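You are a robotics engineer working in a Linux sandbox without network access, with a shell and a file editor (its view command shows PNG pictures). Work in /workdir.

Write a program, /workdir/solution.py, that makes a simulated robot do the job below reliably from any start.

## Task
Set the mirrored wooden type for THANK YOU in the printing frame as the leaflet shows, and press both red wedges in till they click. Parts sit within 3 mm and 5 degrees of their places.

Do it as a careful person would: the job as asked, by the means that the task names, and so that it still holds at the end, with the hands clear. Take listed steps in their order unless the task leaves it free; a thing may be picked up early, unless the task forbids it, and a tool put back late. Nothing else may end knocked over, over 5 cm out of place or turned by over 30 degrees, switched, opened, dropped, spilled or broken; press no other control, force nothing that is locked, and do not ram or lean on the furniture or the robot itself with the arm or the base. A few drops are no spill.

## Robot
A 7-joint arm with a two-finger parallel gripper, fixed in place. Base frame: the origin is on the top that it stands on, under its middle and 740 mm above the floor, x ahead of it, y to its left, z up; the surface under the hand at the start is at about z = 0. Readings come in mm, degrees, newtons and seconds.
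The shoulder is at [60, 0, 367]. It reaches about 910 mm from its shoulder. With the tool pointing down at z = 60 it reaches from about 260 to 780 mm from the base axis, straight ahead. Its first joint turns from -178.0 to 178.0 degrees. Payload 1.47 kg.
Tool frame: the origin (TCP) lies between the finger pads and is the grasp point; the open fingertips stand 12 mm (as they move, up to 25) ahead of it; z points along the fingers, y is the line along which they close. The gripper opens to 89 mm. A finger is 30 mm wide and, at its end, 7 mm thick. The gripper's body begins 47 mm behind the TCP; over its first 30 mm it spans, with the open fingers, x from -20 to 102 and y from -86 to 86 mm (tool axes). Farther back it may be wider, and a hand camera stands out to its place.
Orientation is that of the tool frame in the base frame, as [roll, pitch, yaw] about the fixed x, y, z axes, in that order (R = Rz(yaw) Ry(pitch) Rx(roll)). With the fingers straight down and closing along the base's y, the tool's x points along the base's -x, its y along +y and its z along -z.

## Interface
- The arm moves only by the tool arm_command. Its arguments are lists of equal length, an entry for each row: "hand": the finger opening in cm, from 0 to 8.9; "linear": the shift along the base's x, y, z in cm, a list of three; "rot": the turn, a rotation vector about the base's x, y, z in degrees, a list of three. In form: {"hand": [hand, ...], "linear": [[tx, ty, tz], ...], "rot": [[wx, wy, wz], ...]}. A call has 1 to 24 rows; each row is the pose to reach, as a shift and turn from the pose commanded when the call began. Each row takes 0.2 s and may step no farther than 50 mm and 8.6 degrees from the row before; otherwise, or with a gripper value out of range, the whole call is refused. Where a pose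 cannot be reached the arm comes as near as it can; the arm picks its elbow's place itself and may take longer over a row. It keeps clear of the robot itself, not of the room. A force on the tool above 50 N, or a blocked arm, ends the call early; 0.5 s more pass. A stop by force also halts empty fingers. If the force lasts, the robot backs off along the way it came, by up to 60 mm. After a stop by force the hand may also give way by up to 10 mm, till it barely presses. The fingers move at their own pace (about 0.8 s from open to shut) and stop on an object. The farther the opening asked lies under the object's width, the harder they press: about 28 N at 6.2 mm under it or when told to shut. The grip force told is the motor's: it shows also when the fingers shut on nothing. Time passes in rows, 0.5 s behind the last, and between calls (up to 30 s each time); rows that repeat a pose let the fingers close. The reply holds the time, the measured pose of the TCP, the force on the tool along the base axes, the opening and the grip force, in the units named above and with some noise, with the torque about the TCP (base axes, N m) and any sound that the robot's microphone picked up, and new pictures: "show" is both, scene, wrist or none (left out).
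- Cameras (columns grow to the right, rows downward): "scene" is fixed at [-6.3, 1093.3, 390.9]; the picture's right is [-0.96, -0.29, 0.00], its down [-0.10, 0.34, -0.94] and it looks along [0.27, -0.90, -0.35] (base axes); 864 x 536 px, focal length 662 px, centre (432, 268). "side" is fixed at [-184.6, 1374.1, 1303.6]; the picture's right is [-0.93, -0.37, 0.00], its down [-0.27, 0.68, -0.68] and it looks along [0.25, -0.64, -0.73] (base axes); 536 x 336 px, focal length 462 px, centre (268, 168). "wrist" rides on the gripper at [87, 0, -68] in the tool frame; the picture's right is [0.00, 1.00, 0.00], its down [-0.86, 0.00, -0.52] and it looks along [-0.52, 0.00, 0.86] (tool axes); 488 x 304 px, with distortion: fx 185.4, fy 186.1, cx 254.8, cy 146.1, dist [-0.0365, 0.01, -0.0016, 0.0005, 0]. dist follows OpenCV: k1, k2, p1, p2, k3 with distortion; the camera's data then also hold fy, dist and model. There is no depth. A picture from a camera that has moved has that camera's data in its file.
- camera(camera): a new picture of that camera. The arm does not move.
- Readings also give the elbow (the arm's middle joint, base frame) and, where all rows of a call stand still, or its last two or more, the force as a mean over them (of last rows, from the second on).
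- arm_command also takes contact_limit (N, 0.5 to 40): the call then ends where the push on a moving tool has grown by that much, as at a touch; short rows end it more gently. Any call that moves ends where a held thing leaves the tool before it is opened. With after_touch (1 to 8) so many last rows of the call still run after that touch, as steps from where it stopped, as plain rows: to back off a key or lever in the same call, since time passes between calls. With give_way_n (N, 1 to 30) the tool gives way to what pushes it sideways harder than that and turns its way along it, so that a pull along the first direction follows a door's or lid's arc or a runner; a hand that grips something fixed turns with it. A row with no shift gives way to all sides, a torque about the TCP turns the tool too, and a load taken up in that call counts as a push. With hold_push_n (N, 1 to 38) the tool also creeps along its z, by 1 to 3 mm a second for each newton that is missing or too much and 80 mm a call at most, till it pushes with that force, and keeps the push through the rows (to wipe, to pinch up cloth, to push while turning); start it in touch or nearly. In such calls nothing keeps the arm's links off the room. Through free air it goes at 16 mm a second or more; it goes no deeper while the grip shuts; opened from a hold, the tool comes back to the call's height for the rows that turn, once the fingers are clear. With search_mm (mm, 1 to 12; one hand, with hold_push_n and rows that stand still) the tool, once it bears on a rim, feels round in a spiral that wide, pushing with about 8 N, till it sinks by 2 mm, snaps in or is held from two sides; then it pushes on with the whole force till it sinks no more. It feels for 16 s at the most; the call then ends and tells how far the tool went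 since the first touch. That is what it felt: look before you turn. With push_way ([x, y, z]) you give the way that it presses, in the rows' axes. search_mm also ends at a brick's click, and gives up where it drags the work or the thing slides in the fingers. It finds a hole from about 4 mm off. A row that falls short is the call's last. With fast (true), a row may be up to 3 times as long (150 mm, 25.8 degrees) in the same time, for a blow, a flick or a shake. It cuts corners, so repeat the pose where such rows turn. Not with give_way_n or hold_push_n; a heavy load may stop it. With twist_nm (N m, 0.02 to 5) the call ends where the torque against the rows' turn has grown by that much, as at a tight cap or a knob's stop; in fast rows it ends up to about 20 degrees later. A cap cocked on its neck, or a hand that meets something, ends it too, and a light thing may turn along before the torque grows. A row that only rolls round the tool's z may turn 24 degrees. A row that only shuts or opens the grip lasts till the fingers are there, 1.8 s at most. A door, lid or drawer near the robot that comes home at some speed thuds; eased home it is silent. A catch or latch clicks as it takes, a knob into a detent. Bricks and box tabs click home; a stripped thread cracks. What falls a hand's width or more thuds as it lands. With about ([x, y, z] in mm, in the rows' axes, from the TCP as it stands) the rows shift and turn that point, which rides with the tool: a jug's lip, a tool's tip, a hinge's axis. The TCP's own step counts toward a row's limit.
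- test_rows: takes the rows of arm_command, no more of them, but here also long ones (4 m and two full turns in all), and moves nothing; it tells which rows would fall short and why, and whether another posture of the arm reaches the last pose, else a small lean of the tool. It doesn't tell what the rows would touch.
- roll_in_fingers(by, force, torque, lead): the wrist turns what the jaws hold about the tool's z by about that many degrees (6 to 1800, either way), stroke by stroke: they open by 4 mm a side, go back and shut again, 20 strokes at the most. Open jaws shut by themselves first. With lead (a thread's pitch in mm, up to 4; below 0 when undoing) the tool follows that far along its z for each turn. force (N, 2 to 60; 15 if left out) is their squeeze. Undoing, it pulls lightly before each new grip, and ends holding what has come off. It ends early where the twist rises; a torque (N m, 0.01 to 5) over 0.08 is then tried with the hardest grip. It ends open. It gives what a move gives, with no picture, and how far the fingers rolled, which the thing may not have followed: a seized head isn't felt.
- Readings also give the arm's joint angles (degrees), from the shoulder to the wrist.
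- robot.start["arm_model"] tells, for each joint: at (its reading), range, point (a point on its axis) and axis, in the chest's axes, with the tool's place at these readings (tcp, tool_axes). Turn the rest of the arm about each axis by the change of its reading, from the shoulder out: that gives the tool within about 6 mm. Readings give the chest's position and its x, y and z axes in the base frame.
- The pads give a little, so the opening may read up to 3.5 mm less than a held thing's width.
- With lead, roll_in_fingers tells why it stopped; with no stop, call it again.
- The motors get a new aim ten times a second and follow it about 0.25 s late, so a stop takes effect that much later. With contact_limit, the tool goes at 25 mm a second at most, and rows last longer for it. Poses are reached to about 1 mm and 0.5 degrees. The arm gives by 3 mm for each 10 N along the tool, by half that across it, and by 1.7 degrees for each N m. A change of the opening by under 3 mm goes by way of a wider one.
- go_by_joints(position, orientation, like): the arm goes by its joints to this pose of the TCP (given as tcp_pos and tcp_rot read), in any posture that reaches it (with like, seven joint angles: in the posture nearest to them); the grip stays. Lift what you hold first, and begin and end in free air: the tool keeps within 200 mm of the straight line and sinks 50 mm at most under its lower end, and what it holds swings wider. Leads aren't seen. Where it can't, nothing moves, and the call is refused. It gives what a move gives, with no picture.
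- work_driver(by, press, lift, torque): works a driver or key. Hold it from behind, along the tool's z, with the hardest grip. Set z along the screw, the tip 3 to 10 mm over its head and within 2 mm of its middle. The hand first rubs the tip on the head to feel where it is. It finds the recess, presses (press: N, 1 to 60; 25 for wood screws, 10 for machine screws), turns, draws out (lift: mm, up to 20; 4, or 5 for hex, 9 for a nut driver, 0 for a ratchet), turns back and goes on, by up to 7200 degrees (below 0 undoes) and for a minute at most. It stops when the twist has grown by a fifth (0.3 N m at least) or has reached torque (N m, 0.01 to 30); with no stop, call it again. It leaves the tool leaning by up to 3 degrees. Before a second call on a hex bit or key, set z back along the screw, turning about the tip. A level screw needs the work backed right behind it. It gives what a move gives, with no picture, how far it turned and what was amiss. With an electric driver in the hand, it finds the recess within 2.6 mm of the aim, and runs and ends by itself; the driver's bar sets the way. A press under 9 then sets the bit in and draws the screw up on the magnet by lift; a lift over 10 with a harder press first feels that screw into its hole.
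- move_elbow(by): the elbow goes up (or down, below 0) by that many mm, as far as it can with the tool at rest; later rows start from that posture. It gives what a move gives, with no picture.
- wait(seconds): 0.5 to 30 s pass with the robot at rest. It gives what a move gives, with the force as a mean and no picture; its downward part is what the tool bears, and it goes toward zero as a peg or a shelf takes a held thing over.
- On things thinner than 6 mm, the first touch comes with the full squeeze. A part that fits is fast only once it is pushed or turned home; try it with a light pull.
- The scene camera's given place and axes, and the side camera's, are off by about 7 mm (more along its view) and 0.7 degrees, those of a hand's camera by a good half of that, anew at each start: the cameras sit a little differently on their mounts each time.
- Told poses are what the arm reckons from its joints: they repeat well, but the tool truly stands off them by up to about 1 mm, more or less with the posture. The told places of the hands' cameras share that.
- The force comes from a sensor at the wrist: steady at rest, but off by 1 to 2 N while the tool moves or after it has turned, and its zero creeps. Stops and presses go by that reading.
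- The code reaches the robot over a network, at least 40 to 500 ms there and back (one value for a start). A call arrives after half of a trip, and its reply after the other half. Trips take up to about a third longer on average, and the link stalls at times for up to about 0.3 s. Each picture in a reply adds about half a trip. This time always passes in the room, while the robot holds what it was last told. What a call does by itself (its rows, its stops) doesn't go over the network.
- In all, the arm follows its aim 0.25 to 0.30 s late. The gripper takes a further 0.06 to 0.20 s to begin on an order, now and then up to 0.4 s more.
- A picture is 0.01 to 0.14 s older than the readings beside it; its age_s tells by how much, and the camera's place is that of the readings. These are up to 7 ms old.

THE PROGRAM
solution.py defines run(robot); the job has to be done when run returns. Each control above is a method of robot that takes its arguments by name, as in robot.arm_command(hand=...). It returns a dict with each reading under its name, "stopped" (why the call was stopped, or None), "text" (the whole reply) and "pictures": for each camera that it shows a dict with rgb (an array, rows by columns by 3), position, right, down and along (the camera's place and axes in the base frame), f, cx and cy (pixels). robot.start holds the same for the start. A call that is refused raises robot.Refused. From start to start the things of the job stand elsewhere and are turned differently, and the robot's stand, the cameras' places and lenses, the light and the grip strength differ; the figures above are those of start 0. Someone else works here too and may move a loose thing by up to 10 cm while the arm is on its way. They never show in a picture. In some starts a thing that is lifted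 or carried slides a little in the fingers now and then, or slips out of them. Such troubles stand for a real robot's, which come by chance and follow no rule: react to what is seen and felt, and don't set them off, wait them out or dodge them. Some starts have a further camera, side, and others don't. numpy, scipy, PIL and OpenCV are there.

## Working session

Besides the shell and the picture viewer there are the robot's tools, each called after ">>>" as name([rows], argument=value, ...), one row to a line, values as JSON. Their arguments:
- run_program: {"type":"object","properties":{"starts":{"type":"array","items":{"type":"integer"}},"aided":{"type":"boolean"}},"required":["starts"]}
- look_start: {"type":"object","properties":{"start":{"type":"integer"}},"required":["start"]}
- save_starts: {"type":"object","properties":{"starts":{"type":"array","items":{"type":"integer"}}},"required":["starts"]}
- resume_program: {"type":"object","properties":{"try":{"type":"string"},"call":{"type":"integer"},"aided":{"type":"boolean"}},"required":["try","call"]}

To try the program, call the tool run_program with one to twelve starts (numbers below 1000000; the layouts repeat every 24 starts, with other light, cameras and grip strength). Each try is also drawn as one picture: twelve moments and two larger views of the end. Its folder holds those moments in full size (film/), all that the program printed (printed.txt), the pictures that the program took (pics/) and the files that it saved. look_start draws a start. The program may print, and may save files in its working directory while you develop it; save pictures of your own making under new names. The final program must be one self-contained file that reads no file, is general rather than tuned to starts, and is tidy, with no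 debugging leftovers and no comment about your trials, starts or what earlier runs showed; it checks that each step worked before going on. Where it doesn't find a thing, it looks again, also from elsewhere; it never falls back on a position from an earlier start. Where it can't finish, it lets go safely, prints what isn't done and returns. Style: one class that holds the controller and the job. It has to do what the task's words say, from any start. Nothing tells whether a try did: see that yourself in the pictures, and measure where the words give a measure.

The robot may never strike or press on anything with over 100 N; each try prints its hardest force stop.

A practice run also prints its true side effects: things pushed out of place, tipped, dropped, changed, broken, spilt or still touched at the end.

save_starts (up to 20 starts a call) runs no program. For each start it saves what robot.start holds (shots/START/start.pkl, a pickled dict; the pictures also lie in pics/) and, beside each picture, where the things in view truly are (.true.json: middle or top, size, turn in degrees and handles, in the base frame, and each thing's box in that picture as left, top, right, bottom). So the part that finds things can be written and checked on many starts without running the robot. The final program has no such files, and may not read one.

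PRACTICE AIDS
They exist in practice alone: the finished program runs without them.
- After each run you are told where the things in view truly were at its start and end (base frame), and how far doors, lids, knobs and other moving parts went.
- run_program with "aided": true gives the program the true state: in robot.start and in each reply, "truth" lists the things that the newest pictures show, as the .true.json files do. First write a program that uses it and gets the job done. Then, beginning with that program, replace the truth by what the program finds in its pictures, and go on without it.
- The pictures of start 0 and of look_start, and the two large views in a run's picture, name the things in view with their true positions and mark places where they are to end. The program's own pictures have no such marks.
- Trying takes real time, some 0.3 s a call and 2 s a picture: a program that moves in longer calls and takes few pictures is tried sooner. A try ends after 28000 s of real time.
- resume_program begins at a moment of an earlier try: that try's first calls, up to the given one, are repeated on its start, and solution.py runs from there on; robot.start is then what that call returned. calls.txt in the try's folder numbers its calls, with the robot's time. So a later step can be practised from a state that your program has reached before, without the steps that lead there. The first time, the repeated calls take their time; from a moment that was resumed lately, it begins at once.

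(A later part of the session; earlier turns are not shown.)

```bash
cd /workdir && sed -n 1,520p solution.py
```

```text
"""Sets the mirrored type for THANK YOU in the printing frame and locks both rows.

Lengths are in mm, angles in degrees, and poses are 4 x 4 matrices in the robot's base frame.
A piece's own axes start in the middle of its foot: z is up and y points to the top of its
letter. The frame's x runs along the rows, away from the red bar, and its y to the top row.
"""
from contextlib import suppress
from functools import lru_cache
from itertools import islice, product
from types import SimpleNamespace as Record

import cv2
import numpy as np
from numpy.linalg import inv, norm
from scipy.optimize import least_squares
from scipy.spatial.transform import Rotation

# The leaflet's rows, each from the closed end of the frame on. D is the diamond block.
ROWS = ((33.5, "THANK"), (-33.5, "YOUD"))
WEDGE = "wedge"

# The frame and its pieces.
FRAME_X, FRAME_Y, WALL_TOP, FLOOR, ROW_END = 104.7, 68.0, 18.0, 8.0, 90.6
FRAME_BOX = ((-FRAME_X, -FRAME_Y, 0.0), (FRAME_X, FRAME_Y, WALL_TOP))
RED_BAR = (FRAME_BOX[0], (-ROW_END, FRAME_Y, WALL_TOP))
FRAME_PARTS = [RED_BAR, ((ROW_END, -FRAME_Y, 0.0), FRAME_BOX[1]), (FRAME_BOX[0], (FRAME_X, FRAME_Y, FLOOR)),
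               *(((-FRAME_X, near, 0.0), (FRAME_X, far, WALL_TOP))
                 for near, far in ((-FRAME_Y, -54), (-13, 13), (54, FRAME_Y)))]
SIZE = {kind: np.array([width, 40.0, 23.0]) for kind, width in
        dict(T=30, H=33, A=34, N=35, K=32, Y=34, O=36, U=31, D=64, E=29, L=28).items()}
SIZE[WEDGE] = np.array([16.0, 39.0, 21.0])
SHOULDER_Z = 21.0  # the wooden face on which a letter stands
WEDGE_PROFILE = [(-4.5, 0), (4.5, 0), (8, 11.5), (8, 21), (-8, 21), (-8, 11.5)]
SYMMETRIC = ("H", "N", "O", "D", WEDGE)

# Outlines of the raised faces as seen from above: counterclockwise, holes clockwise.
GLYPHS = {
    "T": [[(-3.25, -17.5), (3.25, -17.5), (3.25, 11), (12.5, 11), (12.5, 17.5), (-12.5, 17.5),
           (-12.5, 11), (-3.25, 11)]],
    "H": [[(-14, -17.5), (-7.5, -17.5), (-7.5, -3.25), (7.5, -3.25), (7.5, -17.5), (14, -17.5),
           (14, 17.5), (7.5, 17.5), (7.5, 3.25), (-7.5, 3.25), (-7.5, 17.5), (-14, 17.5)]],
    "A": [[(-14.5, -17.5), (-8.6, -17.5), (-5.9, -10), (5.9, -10), (8.6, -17.5), (14.5, -17.5),
           (14.5, -15), (3.7, 17.5), (-3.7, 17.5), (-14.5, -15)],
          [(-3.6, -3.5), (0, 6.5), (3.6, -3.5)]],
    "N": [[(-15, -17.5), (-8.9, -17.5), (8.5, 4.6), (8.5, -17.5), (15, -17.5), (15, 17.5),
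           (8.9, 17.5), (-8.5, -4.6), (-8.5, 17.5), (-15, 17.5)]],
    "K": [[(13.5, 17.5), (7, 17.5), (7, 4.6), (-6.6, 17.5), (-13.5, 17.5), (-13.5, 15.2), (2.3, 0),
           (-13.5, -15.2), (-13.5, -17.5), (-6.6, -17.5), (7, -4.6), (7, -17.5), (13.5, -17.5)]],
    "Y": [[(-3.25, -17.5), (3.25, -17.5), (3.25, -1.3), (14.5, 14.3), (14.5, 17.5), (8.8, 17.5),
           (0, 5.3), (-8.8, 17.5), (-14.5, 17.5), (-14.5, 14.3), (-3.25, -1.3)]],
    "O": [[(-8.5, -17.5), (8.5, -17.5), (15.5, -10.5), (15.5, 10.5), (8.5, 17.5), (-8.5, 17.5),
           (-15.5, 10.5), (-15.5, -10.5)],
          [(-6, -11), (-9, -8), (-9, 8), (-6, 11), (6, 11), (9, 8), (9, -8), (6, -11)]],
    "U": [[(-13, 17.5), (-13, -11), (-6.8, -17.5), (6.8, -17.5), (13, -11), (13, 17.5), (6.5, 17.5),
           (6.5, -8.5), (4, -11), (-4, -11), (-6.5, -8.5), (-6.5, 17.5)]],
    "D": [[(12, 0), (0, 17), (-12, 0), (0, -17)], [(28, 0), (21, 10), (14, 0), (21, -10)],
          [(-14, 0), (-21, 10), (-28, 0), (-21, -10)]],
    "E": [[(-12, -17.5), (12, -17.5), (12, 17.5), (-12, 17.5), (-12, 11), (5.5, 11), (5.5, 3.25),
           (-8.3, 3.25), (-8.3, -3.25), (5.5, -3.25), (5.5, -11), (-12, -11)]],
    "L": [[(-11.5, -17.5), (11.5, -17.5), (11.5, 17.5), (5, 17.5), (5, -11), (-11.5, -11)]],
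}

# The leaflet's stand, from the middle of the sheet's lower edge. Behind it comes the wall.
SHEET_HALF, SHEET_LENGTH, SHEET_LEAN = 210.0, 300.0, 28.0
SHEET_BOX = ((-SHEET_HALF - 8, -8, 0), (SHEET_HALF + 8, 150, SHEET_LENGTH + 15))
WALL_BOX = ((-2000, 180, 0), (2000, 2000, 2000))
CLOSE = 270.0        # a piece seen from nearer than this is known well enough to be grasped
WORK_RADIUS = 560.0  # how far from the frame pieces are looked for

# What the table shows of the frame and of the sheet: colour, x from and to, y from and to, weight.
FRAME_STENCIL = [("red", -106, -89, -64, 64, 1.5), ("forme", -84, 100, -62, 62, 1.0),
                 ("cloth", -100, 100, 80, 100, 0.4), ("cloth", -100, 100, -100, -80, 0.4),
                 ("cloth", 117, 137, -64, 64, 0.4), ("cloth", -137, -117, -64, 64, 0.4)]
SHEET_STENCIL = [("paper", -205, 205, 0, 20, 1.5), ("cloth", -205, 205, -20, 0, 1.5),
                 ("cloth", -270, -212, -15, 10, 0.6), ("cloth", 212, 270, -15, 10, 0.6)]
CLOTH_RGB = np.array([135.0, 156.0, 130.0])
CELL = 4.0
MAP_X, MAP_Y = np.arange(-400, 1100, CELL), np.arange(-1000, 1100, CELL)

# The robot: boxes are (low corner, high corner).
SHOULDER = np.array([60.0, 0.0, 367.0])
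PLATE = ((-135, -132, 62), (136, 217, 101))
COLUMN, POLE = ((0, -60, 101), (120, 60, 420)), ((-125, 134, 101), (-65, 194, 900))
HAND_BOXES = [((-22, -50, -70), (28, 50, -47)), ((-36, -52, -150), (38, 52, -70)),
              ((-57, -20, -118), (-30, 20, -70)), ((74, -14, -100), (112, 14, -60)),
              ((38, -8, -135), (80, 8, -85)), ((-42, -42, -290), (42, 42, -150))]
CAMERA_AT, CAMERA_AXIS = np.array([87.0, 0.0, -68.0]), np.array([-0.52, 0.0, 0.86])
MOUNT_PLAY = (5, 5, 10, 0.8, 0.8, 0.8)  # of the hand camera, along and about its axes
WRIST_BACK, WRIST_ASIDE, ARM_LENGTH, ARM_FOLDED, TWIST_LIMIT = 246.6, 76.0, 642.0, 145.0, 165.0
OPENINGS, TIP_LEADS = (0, 20, 34, 40, 46, 55, 65, 89), (24.4, 25.4, 24.8, 24.2, 23.5, 22, 20.2, 12.3)
WIDE_OPEN = 88.0
TIP_HEIGHT = 12.0  # of the fingertips over a held piece's foot: they stay above the frame's walls
LIFT = 45.0        # of a carried piece's foot over the table
HOVER = 55.0       # of the hand over a grasp, while it looks
# Ways for the hand, lowest first: its least height, and its least and greatest distance from the base.
ROUTES = ((0, 320, 680), (0, 240, 560), (100, 320, 680), (100, 240, 560), (170, 320, 560), (340, 320, 560))


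def pose(position=(0, 0, 0), turn=(0, 0, 0)):
    """The pose with this position and rotation vector."""
    matrix = np.eye(4)
    matrix[:3, :3] = cv2.Rodrigues(np.radians(np.array(turn, float)))[0]
    matrix[:3, 3] = position
    return matrix


def flat(x, y, z=0.0, yaw=0.0):
    """An upright pose."""
    return pose((x, y, z), (0, 0, yaw))


def downward(x, y, z, yaw):
    """A tool pose with the fingers straight down and the camera on the side that yaw names."""
    return flat(x, y, z, yaw) @ np.diag([1.0, -1.0, -1.0, 1.0])


def apply(matrix, points):
    return np.asarray(points, float) @ matrix[:3, :3].T + matrix[:3, 3]


def turn_of(matrix):
    return Rotation.from_matrix(matrix[:3, :3]).as_rotvec(degrees=True)


def raised(matrix, height):
    return pose((0, 0, height)) @ matrix


def backed(tool, distance):
    """A tool pose moved upward, square to the line along which the fingers close."""
    way = (0, 0, 1) - tool[:3, 1] * tool[2, 1]
    return pose(distance * way / norm(way)) @ tool


def apart(first, second):
    """The distance and the angle between two poses."""
    return norm(first[:3, 3] - second[:3, 3]), norm(turn_of(inv(first) @ second))


def yaw_of(matrix):
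    return np.degrees(np.arctan2(matrix[1, 0] - matrix[0, 1], matrix[0, 0] + matrix[1, 1]))


def tilt_of(matrix):
    return np.degrees(np.arccos(np.clip(matrix[2, 2], -1, 1)))


def wrap(angle, period=360.0):
    return (angle + period / 2) % period - period / 2


def corners(box):
    return np.array(list(product(*zip(*box))), float)


def skin(box, spacing):
    """Points spread over the surface of a box."""
    axes = [np.linspace(a, b, int(np.ceil((b - a) / spacing)) + 1) for a, b in zip(*box)]
    points = np.stack(np.meshgrid(*axes), -1).reshape(-1, 3)
    return points[(np.isclose(points, box[0]) | np.isclose(points, box[1])).any(1)]


def grown(mask, pixels):
    return cv2.dilate(mask.astype(np.uint8), np.ones((2 * pixels + 1,) * 2, np.uint8)).astype(bool)


def box_of(kind):
    x, y, z = SIZE[kind]
    return (-x / 2, -y / 2, 0.0), (x / 2, y / 2, z)


def box_distance(points, where, box):
    """Signed distance of points from a box that stands at the pose where."""
    low, high = np.asarray(box, float)
    out = np.abs(apply(inv(where), points) - (low + high) / 2) - (high - low) / 2
    return norm(np.maximum(out, 0), axis=-1) + np.minimum(out.max(-1), 0)


def solid_of(kind):
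    if kind == WEDGE:
        return np.array([(x, y, z) for x, z in WEDGE_PROFILE for y in (-19.5, 19.5)], float)
    return corners(box_of(kind))


@lru_cache(maxsize=None)
def surface_of(kind):
    """The middles of small cells on a piece's faces, from the piece's centre, and their normals."""
    cells = []
    for axis, sign in product(range(3), (1, -1)):
        ticks = [[sign / 2] if other == axis else (np.arange(count) + 0.5) / count - 0.5
                 for other, count in enumerate(np.round(SIZE[kind] / 3.5))]
        cells += [(SIZE[kind] * cell, sign * np.eye(3)[axis]) for cell in product(*ticks)]
    points, normals = np.moveaxis(np.array(cells), 1, 0)
    middle = SIZE[kind][2] / 2
    if kind == WEDGE:
        half, height = np.transpose(WEDGE_PROFILE[1:4])
        points[:, 0] *= np.interp(points[:, 2] + middle, height, half / half[-1])
    else:
        points[:, 2] = np.minimum(points[:, 2], SHOULDER_Z + normals[:, 2] - middle)
    return points, normals


def centre_of(piece):
    return apply(piece.pose, (0, 0, SIZE[piece.kind][2] / 2))


def polar(point):
    """Distance and bearing of a point from the arm's first axis."""
    x, y = np.subtract(point[:2], SHOULDER[:2])
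    return np.hypot(x, y), np.degrees(np.arctan2(y, x))


def from_polar(radius, bearing, z):
    return apply(flat(*SHOULDER[:2], 0, bearing), (radius, 0, z))


def twist_of(tool):
    """The last joint's angle for a tool pose, with the elbow upright."""
    return wrap(polar(tool[:3, 3])[1] - yaw_of(tool @ downward(0, 0, 0, 0)))


def in_reach(tool):
    wrist = apply(tool, (0, 0, -WRIST_BACK))
    inward = SHOULDER - wrist
    inward -= tool[:3, 2] * (inward @ tool[:3, 2])
    wrist += WRIST_ASIDE * inward / norm(inward)
    return (norm(wrist - SHOULDER) < ARM_LENGTH and polar(wrist)[0] > ARM_FOLDED
            and abs(twist_of(tool)) < TWIST_LIMIT)


def tip_lead(opening):
    return np.interp(opening, OPENINGS, TIP_LEADS)


def setting_hold(kind, side):
    """The tool's pose on a piece that is being set: across its length, and clear of the piece before it."""
    width, length, _ = SIZE[kind]
    return downward(min(0, width / 2 - 18), 0, TIP_HEIGHT + tip_lead(length), side)


def finger_boxes(opening):
    """Fingertip, finger and linkage of both sides, in the tool's frame."""
    inner, tip = opening / 2, tip_lead(opening)
    one = [((-15, inner, tip - 16), (15, inner + 7.5, tip)),
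           ((-15, inner, tip - 45), (15, inner + 13, tip - 16)),
           ((-18, inner + 3, tip - 62), (18, inner + 24, tip - 42)),
           ((-18, inner + 15, -90), (18, 55 + 0.35 * opening, tip - 58))]
    return one + [((a[0], -b[1], a[2]), (b[0], -a[1], b[2])) for a, b in one]


@lru_cache(maxsize=None)
def hand_skin(opening):
    return np.concatenate([skin(box, 8) for box in finger_boxes(opening)[::4]]
                          + [skin(box, 18) for box in finger_boxes(opening) + HAND_BOXES])


class Setback(Exception):
    """A step did not work."""


class Typesetter:
    """Finds the frame and the pieces, and sets them in the leaflet's order."""

    def __init__(self, robot):
        self.robot = robot
        self.shapes, self.templates = self.make_shapes(), self.make_templates()
        self.mount, self.tint = np.eye(4), CLOTH_RGB
        self.frame = self.sheet = self.wall = self.held = None
        self.astray = None  # the kind of the piece in work, from its pick until it is set or found again
        self.slots = self.make_slots()
        self.loose, self.leads, self.searched, self.views = [], [], [], []
        self.heard, self.knocks, self.stuck = "", 0, False
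        self.note(robot.start)
        self.aim, self.opening = self.tool, min(self.width, WIDE_OPEN)

    # ------------------------------------------------------------------ the job

    @staticmethod
    def make_slots():
        """The places in the frame, in the order of the work."""
        letters, wedges = [], []
        for y, kinds in ROWS:
            edge = ROW_END
            for kind in kinds:
                letters.append((kind, edge - SIZE[kind][0] / 2, y))
                edge -= SIZE[kind][0]
            wedges.append((WEDGE, (edge - ROW_END) / 2, y))
        return [Record(kind=kind, x=x, y=y, short=0, filled=False) for kind, x, y in letters + wedges]

    def seat(self, slot):
        """Where a slot's piece is to stand for now: short of its place, if the next one is to push it home."""
        return self.frame @ flat(slot.x - slot.short, slot.y, FLOOR)

    def run(self):
        letters, wedges = self.slots[:-2], self.slots[-2:]
        try:
            self.survey()
            for again in (False, True, True):
                for slot in letters:
                    if not slot.filled:
                        self.astray = slot.kind if again else None
                        self.fill(slot)
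                if self.check_forme(letters):
                    break
            else:
                raise Setback("the rows are not as the leaflet shows")
            for slot in wedges:
                self.fill(slot)
            if not self.check_forme(self.slots):
                raise Setback("a piece has left its place")
            print("THANK YOU is set and both wedges have clicked.")
        except Exception as trouble:
            missing = ", ".join(slot.kind for slot in self.slots if not slot.filled)
            print(f"Not done: {trouble}. Still to set: {missing or 'nothing'}.")
        self.withdraw()

    def fill(self, slot):
        """Brings a piece into its slot, by way of the table where it has to be taken up anew."""
        troubles, slot.short = [], self.shortfall(slot)
        for _ in range(16):
            try:
                if self.astray:
                    self.recover()
                if len(troubles) > 1:
                    self.check_frame()
                plan = self.fetch(slot)
                if plan.put is None:
                    return self.insert(slot)
                self.put_down(plan.put)
            except (Setback, self.robot.Refused) as trouble:
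                print(f"{slot.kind}: {trouble}.")
                troubles.append(str(trouble))
                if self.knocks > 2 or troubles.count(str(trouble)) > 4:
                    break
        raise Setback(f"{slot.kind} could not be set")

    def fetch(self, slot):
        """Looks at the piece for a slot from just above it, and picks it up."""
        for attempt in range(7):
            piece = self.locate(slot.kind)
            if attempt == 0:
                self.straighten_arm()
            plan = self.plan_setting(piece, slot) or self.plan_staging(piece, slot)
            if plan is None:
                self.forget(piece)
                raise Setback("no grasp reaches the piece")
            distance, angle = apart(self.tool, backed(plan.pick, HOVER))
            if piece.range >= CLOSE or attempt < 3 and (distance > 20 or angle > 25):
                self.travel(backed(plan.pick, HOVER), plan.opening)
                self.take_stock(self.look())
                if piece.range >= CLOSE and any(piece is other for other in self.loose):
                    self.forget(piece)
            elif piece.kind == WEDGE and piece.match < 0.85 and not piece.examined:
                # It may have been knocked over.
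                self.forget(piece)
                self.astray = WEDGE
            else:
                self.pick_up(plan)
                return plan
        raise Setback("the piece is not where it was seen")

    def pick_up(self, plan):
        piece = plan.piece
        self.strike_off([piece])
        self.astray = piece.kind
        self.travel(backed(plan.pick, 30), plan.opening)
        if self.feel(plan.pick, limit=6, step=3):
            raise Setback("a finger met something on the way down")
        self.set_fingers(plan.width - 10)
        if not -4.5 < self.width - plan.width < (2.5 if plan.put is None else 20):
            raise Setback("the fingers did not close on the piece")
        grip = plan.grip.copy()
        grip[[0, 2], 3] = (inv(self.tool) @ plan.pick @ plan.grip)[[0, 2], 3]
        self.held = Record(kind=piece.kind, grip=grip, width=min(self.width, plan.width), origin=plan.pick)
        self.move(raised(self.aim, max(LIFT - apply(piece.pose, solid_of(piece.kind))[:, 2].min(), 20)))

    def holding(self, where):
        """The tool pose that puts the held piece at this pose."""
        return where @ inv(self.held.grip)

    def insert(self, slot):
        """Lowers the held piece into its row, pushes it home, lets go and checks it."""
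        row = [other for other in self.slots if other.y == slot.y]
        gap = max(other.short for other in row) - slot.short
        for further, aside in ((0, 0), (0, 0), (0, 1.2), (0, -1.2), (5, 0), (-3, 0), (0, 2.4), (0, -2.4), (9, 0)):
            back = 0.3 * further if slot.kind == WEDGE else gap + 4 + further
            above = self.holding(self.seat(slot) @ pose((-back, 0, LIFT - FLOOR)))
            # A wedge is looked at from where the red bar is not behind it.
            self.travel(above @ pose((-22 * (slot.kind == WEDGE), 0, 0)))
            view = self.look()
            self.follow_grip(view)
            if not self.follow_frame(view, (slot.kind, view.tool @ self.held.grip)):
                continue
            seat = self.seat(slot)
            # A piece that sits high in the fingers is let go just above the floor of its row.
            rest = next((up + 0.5 for up in (0, 1.5, 3)
                         if self.clearance(raised(self.holding(seat), up), self.held.width + 2) > -0.5), None)
            if rest is None:
                raise Setback("the piece has slid in the fingers")
            entry = self.holding(seat @ pose((-back, aside, 0)))
            self.move(raised(entry, 27))
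            self.heard = ""
            self.feel(raised(entry, 4), limit=6, step=2)
            depth = WALL_TOP - (self.tool @ self.held.grip)[2, 3]
            if depth > 2.5:
                break
            self.move(raised(self.aim, 25))
        else:
            raise Setback("the piece does not go into its row")
        if slot.kind == WEDGE:
            self.feel(raised(entry, -4), limit=15, step=1)
        else:
            if self.feel(raised(entry, rest), limit=8, step=1.5):
                rest = self.aim[2, 3] - entry[2, 3] + 0.7
            self.feel(self.holding(seat @ pose((1.0, aside, rest))), limit=8, step=1 + gap / 20)
        for other in row:
            other.short = min(other.short, slot.short)
        self.release()
        if slot.kind == WEDGE and "snap" not in self.heard:
            self.press_wedge(slot)
        self.move(raised(self.aim, HOVER))
        # A wedge that has clicked is locked in its place.
        slot.filled = slot.kind == WEDGE or self.check_slot(slot, self.look())
        if not slot.filled:
            self.leads.append(seat[:3, 3])
            raise Setback("the piece does not sit right")
        self.astray = None

    def press_wedge(self, slot):
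        """Presses a wedge that has not clicked with the shut fingers."""
        top = self.seat(slot) @ downward(-10, 0, SIZE[WEDGE][2] + tip_lead(0), 0)
        top[:3, :3] = self.aim[:3, :3]
        self.move(raised(self.aim, 35))
        self.set_fingers(0)
        self.move(raised(top, 14))
        for limit in (15, 30):
            if "snap" not in self.heard:
                self.feel(raised(top, -10), limit=limit, step=1)
        self.move(raised(self.aim, 10))
        if "snap" not in self.heard:
            raise Setback("the wedge did not click")

    def put_down(self, put):
        """Stands the held piece on the table, from this tool pose."""
        self.travel(raised(put, LIFT))
        self.move(raised(put, 25))
        self.feel(raised(put, -5), limit=4, step=2)
        self.release(16)
        self.move(raised(self.aim, HOVER))

    def put_aside(self):
        """Stands the held piece on the nearest free spot, on whichever face is lowest, or else where it was."""
        piece = Record(kind=self.held.kind, pose=self.tool @ self.held.grip)
        up = max(np.r_[np.eye(3), -np.eye(3)], key=lambda axis: piece.pose[2, :3] @ axis)
        put = self.plan_put(Record(piece=piece, pick=self.aim, up=up, grip=self.held.grip, width=self.held.width),
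                            self.free_spots(centre_of(piece)))
        self.put_down(self.held.origin if put is None else put)

    def release(self, extra=10):
        self.held = None
        self.set_fingers(min(self.width + extra, WIDE_OPEN))

    def recover(self):
        """Gets the hand empty and up into free air, and looks for the piece in work from there."""
        if self.held is None and self.opening < self.width - 2:
            self.set_fingers(min(self.width + 10, WIDE_OPEN))
        with suppress(Setback):
            self.move(backed(self.aim, max(80 - self.aim[2, 3], 0)))
        if self.stuck:
            self.straighten_arm()
        if self.held is not None:
            self.put_aside()
        self.searched = []
        self.leads.append(apply(self.tool, (0, 0, 20)))
        self.take_stock(self.look())

    def check_frame(self):
        """Looks whether the frame still stands where it did."""
        view = self.look_at(self.frame[:3, 3], 200)
        if view is not None:
            self.follow_frame(view)

    def check_slot(self, slot, view):
        """Whether a slot holds its piece; if this picture leaves a doubt, others are taken."""
        for twist in (None, -70, 70):
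            if twist is not None:
                view = self.look_at(self.seat(slot)[:3, 3], 180, twist)
            if view is not None and self.follow_frame(view, (slot.kind, self.seat(slot))):
                if self.sits_right(view, slot):
                    return True
        return False

    def check_forme(self, slots):
        """Looks at the pieces in these slots once more; tells whether all sit right."""
        view = self.look_at(self.frame[:3, 3], 200)
        for slot in slots:
            slot.filled = self.check_slot(slot, view)
        return all(slot.filled for slot in slots)

    def withdraw(self):
        """Lets go of what is held, on the table, and takes the hand away."""
        try:
            if self.held is not None:
                self.recover()
            self.move(raised(self.aim, max(200 - self.aim[2, 3], 0)))
        except (Setback, self.robot.Refused) as trouble:
            print(f"The hand could not be taken away: {trouble}.")

    # ------------------------------------------------------------------ knowing where things are

    def survey(self):
        """Finds the frame and the leaflet, and looks at the frame from all sides."""
        views = [self.read_picture(picture, name == "wrist")
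                 for name, picture in self.robot.start["pictures"].items()]
        x, y, _ = self.tool[:3, 3]
        for twist in (90, 0, -90, -150, 150, 0):
            sheet, sheet_score = self.find_on_table(views, SHEET_STENCIL, 0)
            frame, score = self.find_on_table(views, FRAME_STENCIL, 15)
            if score > 0.33 and sheet_score > 0.4:
                self.place_furniture(frame, sheet)
```

```bash
cd /workdir && cat runs/028_start1004/printed.txt; for s in $(seq 1000 1011); do echo "== $s"; cat runs/028_start$s/printed.txt; done; sed -n 520,1010p solution.py
```

```text
H: the fingers did not close on the piece.
H: no grasp reaches the piece.
H: no grasp reaches the piece.
H: no grasp reaches the piece.
H: no grasp reaches the piece.
H: no grasp reaches the piece.
Not done: H could not be set. Still to set: H, A, N, K, Y, O, U, D, wedge, wedge.
== 1000
THANK YOU is set and both wedges have clicked.
== 1001
wedge: the piece slipped out of the fingers.
THANK YOU is set and both wedges have clicked.
== 1002
THANK YOU is set and both wedges have clicked.
== 1003
Y: the fingers did not close on the piece.
THANK YOU is set and both wedges have clicked.
== 1004
H: the fingers did not close on the piece.
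H: no grasp reaches the piece.
H: no grasp reaches the piece.
H: no grasp reaches the piece.
H: no grasp reaches the piece.
H: no grasp reaches the piece.
Not done: H could not be set. Still to set: H, A, N, K, Y, O, U, D, wedge, wedge.
== 1005
THANK YOU is set and both wedges have clicked.
== 1006
THANK YOU is set and both wedges have clicked.
== 1007
THANK YOU is set and both wedges have clicked.
== 1008
THANK YOU is set and both wedges have clicked.
== 1009
THANK YOU is set and both wedges have clicked.
== 1010
THANK YOU is set and both wedges have clicked.
== 1011
T: the fingers did not close on the piece.
T: the piece slipped out of the fingers.
O: the piece slipped out of the fingers.
U: the piece slipped out of the fingers.
THANK YOU is set and both wedges have clicked.
                self.place_furniture(frame, sheet)
                if self.calibrate(views):
                    return
            self.move(raised(self.aim, max(380 - self.aim[2, 3], 0)))
            self.move(downward(x, y, 380, polar((x, y))[1] - twist))
            views.append(self.look())
        raise Setback("the printing frame and its leaflet were not found")

    def place_furniture(self, frame, sheet):
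        self.frame, self.sheet = frame, sheet
        self.wall = flat(*sheet[:3, 3], yaw_of(sheet) + np.clip(wrap(yaw_of(frame) - yaw_of(sheet)), -8, 8))

    def calibrate(self, views):
        """Measures how the hand camera sits on its mount, then the frame and the pieces round it."""
        side = np.sign(twist_of(self.aim)) or 1
        stations = ((130, 330, 30), (50, 230, -30), (0, 200, 30), (-40, 320, -30), (-120, 250, 30))
        close = [self.look_at(apply(self.frame, (along, 0, 0)), distance, side * twist)
                 for twist, distance, along in stations]
        close, self.mount = [view for view in close if view is not None], np.eye(4)
        if len(close) < 3:
            return False
        views += close
        frame, _ = self.find_on_table(close, FRAME_STENCIL, 15, self.frame)
        frame, _ = self.fit(close, "frame", frame, (20, 20, 0, 0, 0, 3), (12, 6))
        frame, share = self.fit(close, "frame", frame, (20, 20, 0, 0, 0, 3, *MOUNT_PLAY), (8, 5, 3, 1.5, 1.5))
        for view in views:
            view.hidden = self.hand_mask(view)
        if share < 0.5:
            return False
        sheet, _ = self.find_on_table(views, SHEET_STENCIL, 0, self.sheet)
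        sheet, _ = self.fit(close, "sheet", sheet, (15, 15, 0, 0, 0, 3), (12, 6, 3, 1.5))
        self.place_furniture(frame, sheet)
        for view in views:
            self.take_stock(view)
        return True

    def locate(self, kind):
        """The best known loose piece of a kind; looks round for it if none is known."""
        around = [apply(self.frame @ flat(0, 0, 0, yaw), (320, 0, 0)) for yaw in range(0, 360, 36)]
        around = [self.frame[:3, 3]] + [point for point in around
                                        if self.in_work_area(point) and abs(polar(point)[1]) < 115]
        doubtful = [centre_of(piece) for piece in self.loose if piece.range >= CLOSE]
        asked = False
        for _ in range(40):
            known = [piece for piece in self.loose if piece.kind == kind]
            if known and self.astray != WEDGE:
                return max(known, key=lambda piece: piece.examined + piece.match
                           - apart(piece.pose, self.tool)[0] / 2000)
            if not self.leads and not asked:
                asked = True
                self.take_stock(self.look("scene"))
            points = self.leads or doubtful or around
            if not points:
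                break
            point = points.pop(np.argmin([2 * norm(point - self.tool[:3, 3]) + norm(point - self.frame[:3, 3])
                                          for point in points]))
            view = self.look_at(point, 320 if points is around else 220)
            self.searched.append(point)
            if view is not None:
                self.take_stock(view)
                for stray in self.strays(view, kind == WEDGE):
                    if self.astray and not self.has_found(kind) and norm(stray[:2] - point[:2]) < 60:
                        self.examine(kind, stray)
        self.astray = kind
        raise Setback("the piece was not found")

    def has_found(self, kind):
        return kind != WEDGE and any(piece.kind == kind and piece.range < CLOSE for piece in self.loose)

    def examine(self, kind, point):
        """Looks at an unknown thing from four sides, to see if it is this piece and how it lies."""
        views = []
        for twist in np.array([135, 45, -45, -135]) * (np.sign(twist_of(self.aim)) or 1):
            view = self.look_at(point, 240, twist, np.array([-0.7, 0.0, 0.7]))
            if view is not None:
                views.append(view)
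                self.take_stock(view)
                if self.has_found(kind):
                    return
        if len(views) > 1:
            where, quality = self.find_pose(kind, views, point)
            if quality > 0.45:
                if tilt_of(where) < 7 and abs(where[2, 3]) < 3:
                    where = flat(*where[:2, 3], 0, yaw_of(where))
                self.loose.append(Record(kind=kind, pose=where, match=quality, range=0.0, examined=True))
                self.astray = None

    def strike_off(self, pieces):
        self.loose = [old for old in self.loose if not any(old is piece for piece in pieces)]

    def forget(self, piece):
        """Makes a known piece a mere lead again."""
        self.strike_off([piece])
        self.leads.append(centre_of(piece))
        if piece.examined:
            self.astray = piece.kind

    def in_work_area(self, point):
        return (norm(point - self.frame[:3, 3]) < WORK_RADIUS and polar(point)[0] < 920
                and all(box_distance(point + (0, 0, 70), where, box) > 0 for where, box in
                        ((np.eye(4), PLATE), (self.sheet_face(), SHEET_BOX), (self.wall, WALL_BOX))))

    def look(self, camera="wrist"):
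        reply = self.robot.camera(camera=camera)
        view = self.read_picture(reply["pictures"][camera], camera == "wrist")
        if view.on_hand:
            self.views.append(view)
        return view

    def look_at(self, point, distance, twist=None, sight=CAMERA_AXIS):
        """A picture of a place on the table, with about this twist of the wrist; None if there is no way."""
        self.straighten_arm()
        twist, leeway = (twist_of(self.aim), 360) if twist is None else (twist, 45)
        twists = sorted(range(-150, 151, 30), key=lambda other: abs(other - twist))
        options = product((0, 30, -30), (0, 80), [twist] + twists)
        for lean, further, turn in sorted(options, key=lambda option: abs(option[2] - twist) > leeway):
            tool = flat(0, 0, 0, polar(point)[1]) @ pose(turn=(0, -lean, 0)) @ downward(0, 0, 0, -turn)
            tool[:3, 3] = (*point[:2], 0) - apply(tool, CAMERA_AT + (distance + further) * sight)
            if in_reach(tool) and self.clearance(tool, WIDE_OPEN) > 15 and self.arm_reaches(tool, WIDE_OPEN, 0):
                self.travel(tool, WIDE_OPEN)
                return self.look()
        return None

    def set_pieces(self):
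        return [(slot.kind, self.seat(slot)) for slot in self.slots if slot.filled]

    def loose_pieces(self):
        return [(piece.kind, piece.pose) for piece in self.loose]

    def take_stock(self, view):
        """Brings the loose pieces, and the leads to unknown ones, up to date with a picture."""
        if view.on_hand:
            for piece in [piece for piece in self.loose if self.is_gone(view, piece)]:
                self.forget(piece)
            ignore = (self.off_table_mask(view) | self.without(view, self.set_pieces()).hidden
                      | self.cover(view, [apply(self.frame, corners(FRAME_BOX))], 1))
            # One picture doesn't tell whether a wedge that has been handled still stands upright.
            wedges = self.find_wedges(view, ignore) if self.astray != WEDGE else []
            for piece in self.find_letters(view, ignore) + wedges:
                piece.range, piece.examined = apart(piece.pose, self.camera(view))[0], False
                rivals = [old for old in self.loose if norm(centre_of(old) - centre_of(piece)) < 22]
                if self.in_work_area(centre_of(piece)) and all(
                        piece.range < max(old.range, CLOSE) and not old.examined for old in rivals):
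                    self.strike_off(rivals)
                    self.loose.append(piece)
        leads = self.leads + [point for point in self.strays(view, False) + self.strays(view, True)
                              if all(norm(point[:2] - old[:2]) > 40 for old in self.searched)]
        known, self.leads = [centre_of(piece) for piece in self.loose], []
        for point in reversed(leads):
            if all(norm(point[:2] - other[:2]) > 25 for other in known + self.leads):
                self.leads.append(point)

    def known_mask(self, view, red):
        """The pixels of the known things that are red, or else of those that are wooden."""
        solids = [apply(where, solid_of(kind)) for kind, where in self.set_pieces() + self.loose_pieces()
                  if (kind == WEDGE) == red]
        return self.cover(view, solids + [apply(self.frame, corners(RED_BAR))] * red, 2)

    def strays(self, view, red):
        """Places where a picture shows something red, or else wooden, that is not known."""
        frame = self.cover(view, [apply(self.frame, corners(FRAME_BOX))], 1 if view.on_hand else 12)
        ignore = self.off_table_mask(view) | self.known_mask(view, red) | frame * (not view.on_hand)
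        beside = ~(ignore | frame | self.known_mask(view, not red))
        found = []
        for point, patch in self.blobs(view, view.colour["red" if red else "wood"] & ~ignore, 12):
            # Unlike the table's wooden edge, a block has the green top all round it.
            ring = grown(patch, 11) & ~grown(patch, 4) & beside
            if self.in_work_area(point) and (
                    red or (patch & frame).any() or (view.colour["cloth"] & ring).sum() > 0.5 * ring.sum()):
                found.append(point)
        return found

    def share_of(self, view, colour, points):
        return self.sample(view.colour[colour], self.project(view, points)[None]).mean()

    def is_gone(self, view, piece):
        core = 0.6 * surface_of(piece.kind)[0] @ piece.pose[:3, :3].T + centre_of(piece)
        return self.share_of(view, "cloth", core) > 0.65

    def follow_frame(self, view, *others):
        """Measures the frame anew, past its pieces and these others; tells whether it has stayed."""
        bare = self.without(view, self.set_pieces() + self.loose_pieces() + list(others))
        frame, share = self.fit([bare], "frame", self.frame, (2, 2, 0.7, 0, 0, 1))
        if share > 0.5:
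            self.frame = flat(*frame[:2, 3], 0, yaw_of(frame))
            return True
        self.move(raised(self.aim, max(220 - self.aim[2, 3], 0)))
        views = [self.look(), self.look("scene")]
        frame, _ = self.find_on_table(views, FRAME_STENCIL, 15)
        frame, share = self.fit(views[:1], "frame", frame, (20, 20, 0, 0, 0, 3), (12, 6, 3, 1.5))
        if share < 0.5:
            raise Setback("the frame is not where it was")
        self.frame = frame
        return False

    def follow_grip(self, view):
        """Measures how the held piece sits between the fingers."""
        kind, expected = self.held.kind, view.tool @ self.held.grip
        best, best_score = None, 0.0
        slides = product((0, -4, 4), (0, -4, -8, 4), (0, -10, 10, -20, 20))
        for x, z, pitch in sorted(slides, key=lambda slide: norm(slide * np.array([1, 1, 0.4]))):
            guess = expected @ pose((x, 0, z + TIP_HEIGHT), (0, pitch, 0)) @ pose((0, 0, -TIP_HEIGHT))
            where, share = self.fit([view], kind, guess, (3, 1, 3, 0, 6, 1), (3, 2, 1.5))
            # Of poses that fit alike, the one that has slid least is the likeliest.
            score = share - 0.02 * apart(where, expected)[0]
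            if score > best_score and apart(where, guess)[0] < 5:
                best, best_score = where, score
            if best_score > 0.68:
                break
        if best_score < 0.35:
            raise Setback("the piece has slid in the fingers")
        self.held.grip = inv(view.tool) @ best

    def sits_right(self, view, slot):
        seat = self.seat(slot)
        if slot.kind == WEDGE:
            top = apply(seat, skin(box_of(WEDGE), 6) * (0.7, 0.7, 0) + (0, 0, SIZE[WEDGE][2]))
            return self.share_of(view, "red", top) > 0.7
        where, _ = self.fit([view], slot.kind, seat, (3, 3, 0, 0, 0, 4), (4, 2, 1.5))
        distance, angle = apart(seat, where)
        return self.likeness(view, slot.kind, where) > 0.75 and distance < 3 + slot.short / 10 and angle < 4

    # ------------------------------------------------------------------ planning

    def things_on_table(self, but=None):
        """Poses and boxes of the frame's parts and of the pieces, but for one."""
        pieces = self.set_pieces() + [(piece.kind, piece.pose) for piece in self.loose if piece is not but]
        return [(self.frame, box) for box in FRAME_PARTS] + [(where, box_of(kind)) for kind, where in pieces]

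    def obstacles(self, but=None):
        """Poses and boxes of all that the hand must keep clear of."""
        things = [(np.eye(4), np.array(PLATE) + [[-4], [4]]), (np.eye(4), COLUMN), (np.eye(4), POLE)]
        if self.frame is not None:
            things += [(self.sheet_face(), SHEET_BOX), (self.wall, WALL_BOX)] + self.things_on_table(but)
        return things

    def clearance(self, tool, opening, load=None, but=None):
        """How near the hand, with any load, comes to anything: 20 at the most."""
        points = hand_skin(round(opening))
        if load is not None:
            points = np.concatenate([points, apply(load.grip, skin(box_of(load.kind), 10))])
        points = apply(tool, points)
        room, low, high = min(20.0, points[:, 2].min()), points.min(0) - 20, points.max(0) + 20
        for where, box in self.obstacles(but):
            bounds = apply(where, corners(box))
            if (bounds.max(0) > low).all() and (bounds.min(0) < high).all():
                near = points[points[:, 2] < bounds[:, 2].max() + 20]
                room = box_distance(near, where, box).min(initial=room)
        return room

    def best_opening(self, pick, width):
        """The opening that leaves the fingers the most room round a piece, and that room."""
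        openings = [min(width + extra, WIDE_OPEN) for extra in (16, 10, 26)]
        rooms = [min(self.clearance(backed(pick, up), opening) for up in (0, 15, HOVER)) for opening in openings]
        best = np.argmax(np.minimum(rooms, 6))
        return openings[best], rooms[best]

    def shortfall(self, slot):
        """How far before its place a piece has to be let go, for the hand to keep off the robot's stand."""
        behind = [other.kind for other in self.slots if other.y == slot.y and other.x < slot.x]
        for short in range(0, int(sum(SIZE[kind][0] for kind in behind[1:])) - 5, 5):
            tools = [self.frame @ flat(slot.x - short, slot.y, FLOOR) @ setting_hold(slot.kind, side)
                     for side in (180, 0)]
            if any(box_distance(apply(tool, hand_skin(50)), np.eye(4), PLATE).min() > 7 for tool in tools):
                return short
        return 0

    def setting_grasps(self, piece, where, slot):
        """Upright grasps across the length of a piece at this pose that can take it straight to its slot."""
        length, plans = SIZE[piece.kind][1], []
        flips = (0, 180) if piece.kind in SYMMETRIC else (0,)
        for flip, side in product(flips if tilt_of(where) < 5 else (), (180, 0)):
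            hold = setting_hold(piece.kind, side)
            pick, put = where @ flat(0, 0, 0, flip) @ hold, self.seat(slot) @ hold
            if in_reach(pick) and in_reach(put) and self.clearance(raised(put, 20), length, but=piece) > 3:
                opening, room = self.best_opening(pick, length)
                turning = abs(twist_of(pick) - twist_of(self.aim)) + abs(twist_of(put) - twist_of(pick))
                strain = max(abs(twist_of(pick)), abs(twist_of(put)), 130) - 130
                if room > 1.2 and self.clearance(pick, length, but=piece) > 0.8:
                    plans.append(Record(piece=piece, pick=pick, grip=inv(hold), opening=opening, width=length,
                                        put=None, easy=room > 5 and abs(twist_of(pick)) < 135,
                                        cost=turning / 100 + strain / 10 + (side == 0) - min(room, 6)))
        return sorted(plans, key=lambda plan: plan.cost)

    def plan_setting(self, piece, slot):
        plans = self.setting_grasps(piece, piece.pose, slot)
        return next((plan for plan in plans if self.arm_reaches(plan.pick, plan.opening)), None)

    def plan_staging(self, piece, slot):
        """A grasp and a free spot from which the piece is easier to take: upright if that can be done."""
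        spots, (x, y, z) = self.free_spots(centre_of(piece)), np.eye(3)
        for ups in [(z,)] + [(x, -x, y, -y), (-z,)] * int(tilt_of(piece.pose) > 20):
            plans = islice(self.any_grasps(piece, ups), 60)
            for plan in islice((plan for plan in plans if self.arm_reaches(plan.pick, plan.opening)), 5):
                plan.put = self.plan_put(plan, spots, slot)
                if plan.put is not None:
                    return plan
        return None

    def any_grasps(self, piece, ups):
        """Grasps of a piece as it lies that let it be stood with one of these of its axes up."""
        def effort(option):
            axis, _, lean, skew, tip = option
            return abs(lean) + skew ** 2 / 10 + 2.5 * abs(tip) + 30 * (piece.kind == WEDGE and axis == 0)

        centre = centre_of(piece)
        options = product(range(3), (1, -1), range(-35, 61, 5), range(-30, 31, 15), (0, 15, -15))
        for axis, sign, lean, skew, tip in sorted(options, key=effort):
            across = sign * piece.pose[:3, axis]
            if abs(across[2]) > 0.75:
                continue
            side = np.cross(across, (0, 0, -1)) / np.hypot(*across[:2])
            square = pose(centre)
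            square[:3, :3] = np.stack([side, across, np.cross(side, across)], 1)
            square = square @ pose(turn=(0, lean, 0)) @ pose((0, 0, -tip_lead(SIZE[piece.kind][axis])))
            amiss = flat(*centre, skew) @ pose(turn=tip * side) @ pose(-centre)
            for up in ups:
                if self.leans_to_stand(piece.kind, inv(square) @ piece.pose, up) and in_reach(amiss @ square):
                    plan = self.fit_fingers(piece, square, amiss, axis, up)
                    if plan is not None:
                        yield plan

    @staticmethod
    def leans_to_stand(kind, grip, up):
        """The tool's lean at which a held piece stands with this axis up, and its lean for letting go.

        A piece may be let go on an edge from which it is sure to settle. None if the hand can't lean so far.
        """
        x, y, z = grip[:3, :3] @ up
        lean, settling = np.degrees(np.arctan2(x, -z)), 22 if up[2] and kind != WEDGE else 8
        eased = lean - np.clip(lean - np.clip(lean, -20, 45), -settling, settling)
        return (lean, eased) if abs(y) < 0.3 and -31 < eased < 53 else None

    def fit_fingers(self, piece, square, amiss, axis, up):
        """Shifts a grasp until the fingers have room, both now and when the piece is stood down."""
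        width, height = SIZE[piece.kind][axis], SIZE[piece.kind][2]
        if self.clearance(backed(amiss @ square, 14), width + 10, but=piece) < -4:
            return None
        points, normals = surface_of(piece.kind)
        face = points[normals[:, axis] > 0] + (0, 0, height / 2)
        for lift, aside in sorted(product((0, 3, 6, 10, 14), (0, 5, -5, 11, -11)), key=norm):
            tool = backed(square, lift) @ pose((aside, 0, 0))
            pick, grip = amiss @ tool, inv(tool) @ piece.pose
            x, _, z = apply(grip, face).T
            put = self.standing(piece.kind, grip, np.zeros(3), 0, self.leans_to_stand(piece.kind, grip, up)[1])
            if (((np.abs(x) < 15) & (z < tip_lead(width))).mean() > 0.25
                    and apply(put, hand_skin(round(width)))[:, 2].min() > 3.5
                    and self.clearance(pick, width, but=piece) > 1.5 and in_reach(pick)):
                opening, room = self.best_opening(pick, width)
                if room > 2:
                    return Record(piece=piece, pick=pick, grip=grip, opening=opening, width=width, up=up)
        return None

    @staticmethod
    def standing(kind, grip, point, twist, lean):
        """The tool pose, with this twist and lean, at which a held piece touches the table at a point."""
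        tool = downward(0, 0, 0, polar(point)[1] - twist) @ pose(turn=(0, lean, 0))
        solid = apply(tool @ grip, solid_of(kind))
        return pose(point - np.r_[solid.mean(0)[:2], solid[:, 2].min()]) @ tool

    def plan_put(self, plan, spots, slot=None):
        """A tool pose that stands a grasped piece on a spot; with a slot, one that helps on the way there."""
        kind, before, refusals = plan.piece.kind, twist_of(plan.pick), 0
        lean, eased = self.leans_to_stand(kind, plan.grip, plan.up) or (0, 0)
        twists = sorted(range(-150, 151, 15), key=lambda twist: abs(twist - before) + abs(twist * eased) / 25)
        for point, twist in product(spots, twists):
            put = self.standing(kind, plan.grip, point, twist, eased)
            stood = self.standing(kind, plan.grip, point, twist, lean) @ plan.grip
            if (in_reach(put) and self.clearance(put, min(plan.width + 16, WIDE_OPEN), but=plan.piece) > 3
                    and (slot is None or self.is_handy(plan.piece, stood, slot))):
                if self.arm_reaches(put, plan.width):
                    return put
                refusals += 1
                if refusals > 8:
                    break
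        return None

    def is_handy(self, piece, where, slot):
        """Whether a piece at this pose can be set, or else be rolled toward or away from the base."""
        if tilt_of(where) < 45:
            return any(plan.easy for plan in self.setting_grasps(piece, where, slot))
        x, y, _ = apply(where, (0, 0, SIZE[piece.kind][2] / 2))
        radius, bearing = polar((x, y))
        outward = (flat(0, 0, 0, -bearing) @ where)[0, 2 if tilt_of(where) < 135 else 0]
        return abs(outward) > 0.94 and 400 < radius < 570 and all(
            self.clearance(downward(x, y, 45, bearing) @ pose(turn=(0, lean, 0)), 60) > 5 for lean in (-25, 50))

    def free_spots(self, near):
        """Points on the bare table, first those that are near and not across the frame."""
        def way(point):
            over_frame = box_distance(np.linspace(near, point, 12) * (1, 1, 0), self.frame, FRAME_BOX) < 1
            return norm(point - near) + 0.3 * norm(point - self.frame[:3, 3]) + 30 * over_frame.sum()

        bearing = polar(self.frame[:3, 3])[1]
        points = [from_polar(radius, bearing + np.degrees(aside / radius), 0)
                  for radius in range(330, 671, 42) for aside in range(-420, 421, 42)]
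        return list(islice(filter(self.is_bare, sorted(points, key=way)), 25))

    def is_bare(self, point):
        """Whether there is room for a piece and the fingers here, as the pictures last showed it."""
        if not self.in_work_area(point) or any(
                box_distance(point + (0, 0, 10), where, box) < 55 for where, box in self.obstacles()):
            return False
        x, y = np.meshgrid(*[np.linspace(-38, 38, 8)] * 2)
        patch, bare = point + np.stack([x, y, 0 * x], -1), np.zeros(x.shape, bool)
        for view in self.views:
            pixels = self.project(view, patch)
            shown = self.sample(view.hidden, pixels, 1.0) < 0.5
            bare[shown] = self.sample(view.colour["cloth"], pixels)[shown] > 0.5
        return bare.mean() > 0.95

    @staticmethod
    def swing(start, goal, step):
        """Tool poses from start to goal that go round the base and keep the wrist off its stop."""
        (r0, b0), (r1, b1) = polar(start[:3, 3]), polar(goal[:3, 3])
        turn = (b1 - twist_of(goal)) - (b0 - twist_of(start))
        if apart(start, goal)[1] < 10:
            turn = wrap(turn)
        lean = turn_of(flat(0, 0, 0, -turn) @ goal @ inv(start))
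        length = norm([r1 - r0, max(r0, r1) * np.radians(b1 - b0), goal[2, 3] - start[2, 3]])
        count = int(np.ceil(max(length / step, (abs(turn) + norm(lean)) / 7.5, 1)))
        path = []
        for share in np.arange(1, count + 1) / count:
            tool = flat(0, 0, 0, turn * share) @ pose(turn=lean * share) @ start
            tool[:3, 3] = from_polar(*(np.array([r0, b0, start[2, 3]]) * (1 - share)
                                       + np.array([r1, b1, goal[2, 3]]) * share))
            path.append(tool)
        return path

    def route(self, goal, opening):
        """The lowest way to a tool pose that touches nothing, or None. On longer ways the tool is upright."""
        def room(tool):
            return self.clearance(tool, opening, self.held)

        def upright(tool, height, nearest, farthest):
            radius, bearing = polar(tool[:3, 3])
            point = from_polar(np.clip(radius, nearest, farthest), bearing, max(tool[2, 3], height))
            return downward(*point, bearing - twist_of(tool))

        def needed(tool, low):
            """A way low over the table may be as tight as its ends only while it is near them."""
            return min(12, tightest + low * min(apart(tool, end)[0] for end in (self.aim, goal)) / 10)

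        tightest = min(8, room(self.aim) - 1, room(goal) - 1)
        distance, angle = apart(self.aim, goal)
        ways = [([], False)] if distance < 80 and angle < 30 else []
        for back, limits in product((0, 120), ROUTES):
            start, end = self.aim @ pose((0, 0, -back)), goal @ pose((0, 0, -back))
            ways.append(([start, upright(start, *limits), upright(end, *limits), end], limits[0] == 0))
        for way, low in ways:
            stops = [self.aim, *way, goal]
            path = [tool for a, b in zip(stops, stops[1:]) if max(apart(a, b)) > 1e-3
                    for tool in self.swing(a, b, 30 if self.held else 45)] or [goal]
            if all(room(tool) >= needed(tool, low) for tool in path):
                return path
        return None

    def arm_reaches(self, tool, opening, descent=HOVER):
        """Asks the robot whether it can follow the way to a tool pose, which ends with this descent."""
        path = self.route(backed(tool, descent), opening)
        if path is None:
            return False
        path = path[::-1][::len(path) // 20 + 1][::-1] + [tool]
        text = self.robot.test_rows(**self.rows(path, opening))["text"]
        return "fall short" not in text

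    # ------------------------------------------------------------------ moving

    def note(self, reply):
        """Takes over the readings of a reply."""
        self.tool = pose(reply["tcp_pos"])
        self.tool[:3, :3] = Rotation.from_euler("xyz", reply["tcp_rot"], degrees=True).as_matrix()
        self.width, self.joints = reply["gripper_width"], reply["joint angles"]
        self.heard += str(reply.get("heard", ""))

    def rows(self, path, opening):
        turns = [np.zeros(3)]
        for tool in path:
            short = turn_of(tool @ inv(self.aim))
            long = short * (1 - 360 / max(norm(short), 1e-6))
            turns.append(long if norm(long - turns[-1]) < norm(short - turns[-1]) else short)
        return dict(hand=[float(opening) / 10] * len(path), rot=np.array(turns[1:]).tolist(),
                    linear=[((tool[:3, 3] - self.aim[:3, 3]) / 10).tolist() for tool in path])

    def follow(self, path, **options):
        """Sends the arm along tool poses; tells whether a touch stopped it."""
        for first in range(0, len(path), 22):
            part, before = path[first:first + 22], self.aim
            reply = self.robot.arm_command(**self.rows(part, self.opening), **options)
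            self.note(reply)
            stopped = reply["stopped"] or ("out of reach" if "out of reach" in reply["text"] else "")
```

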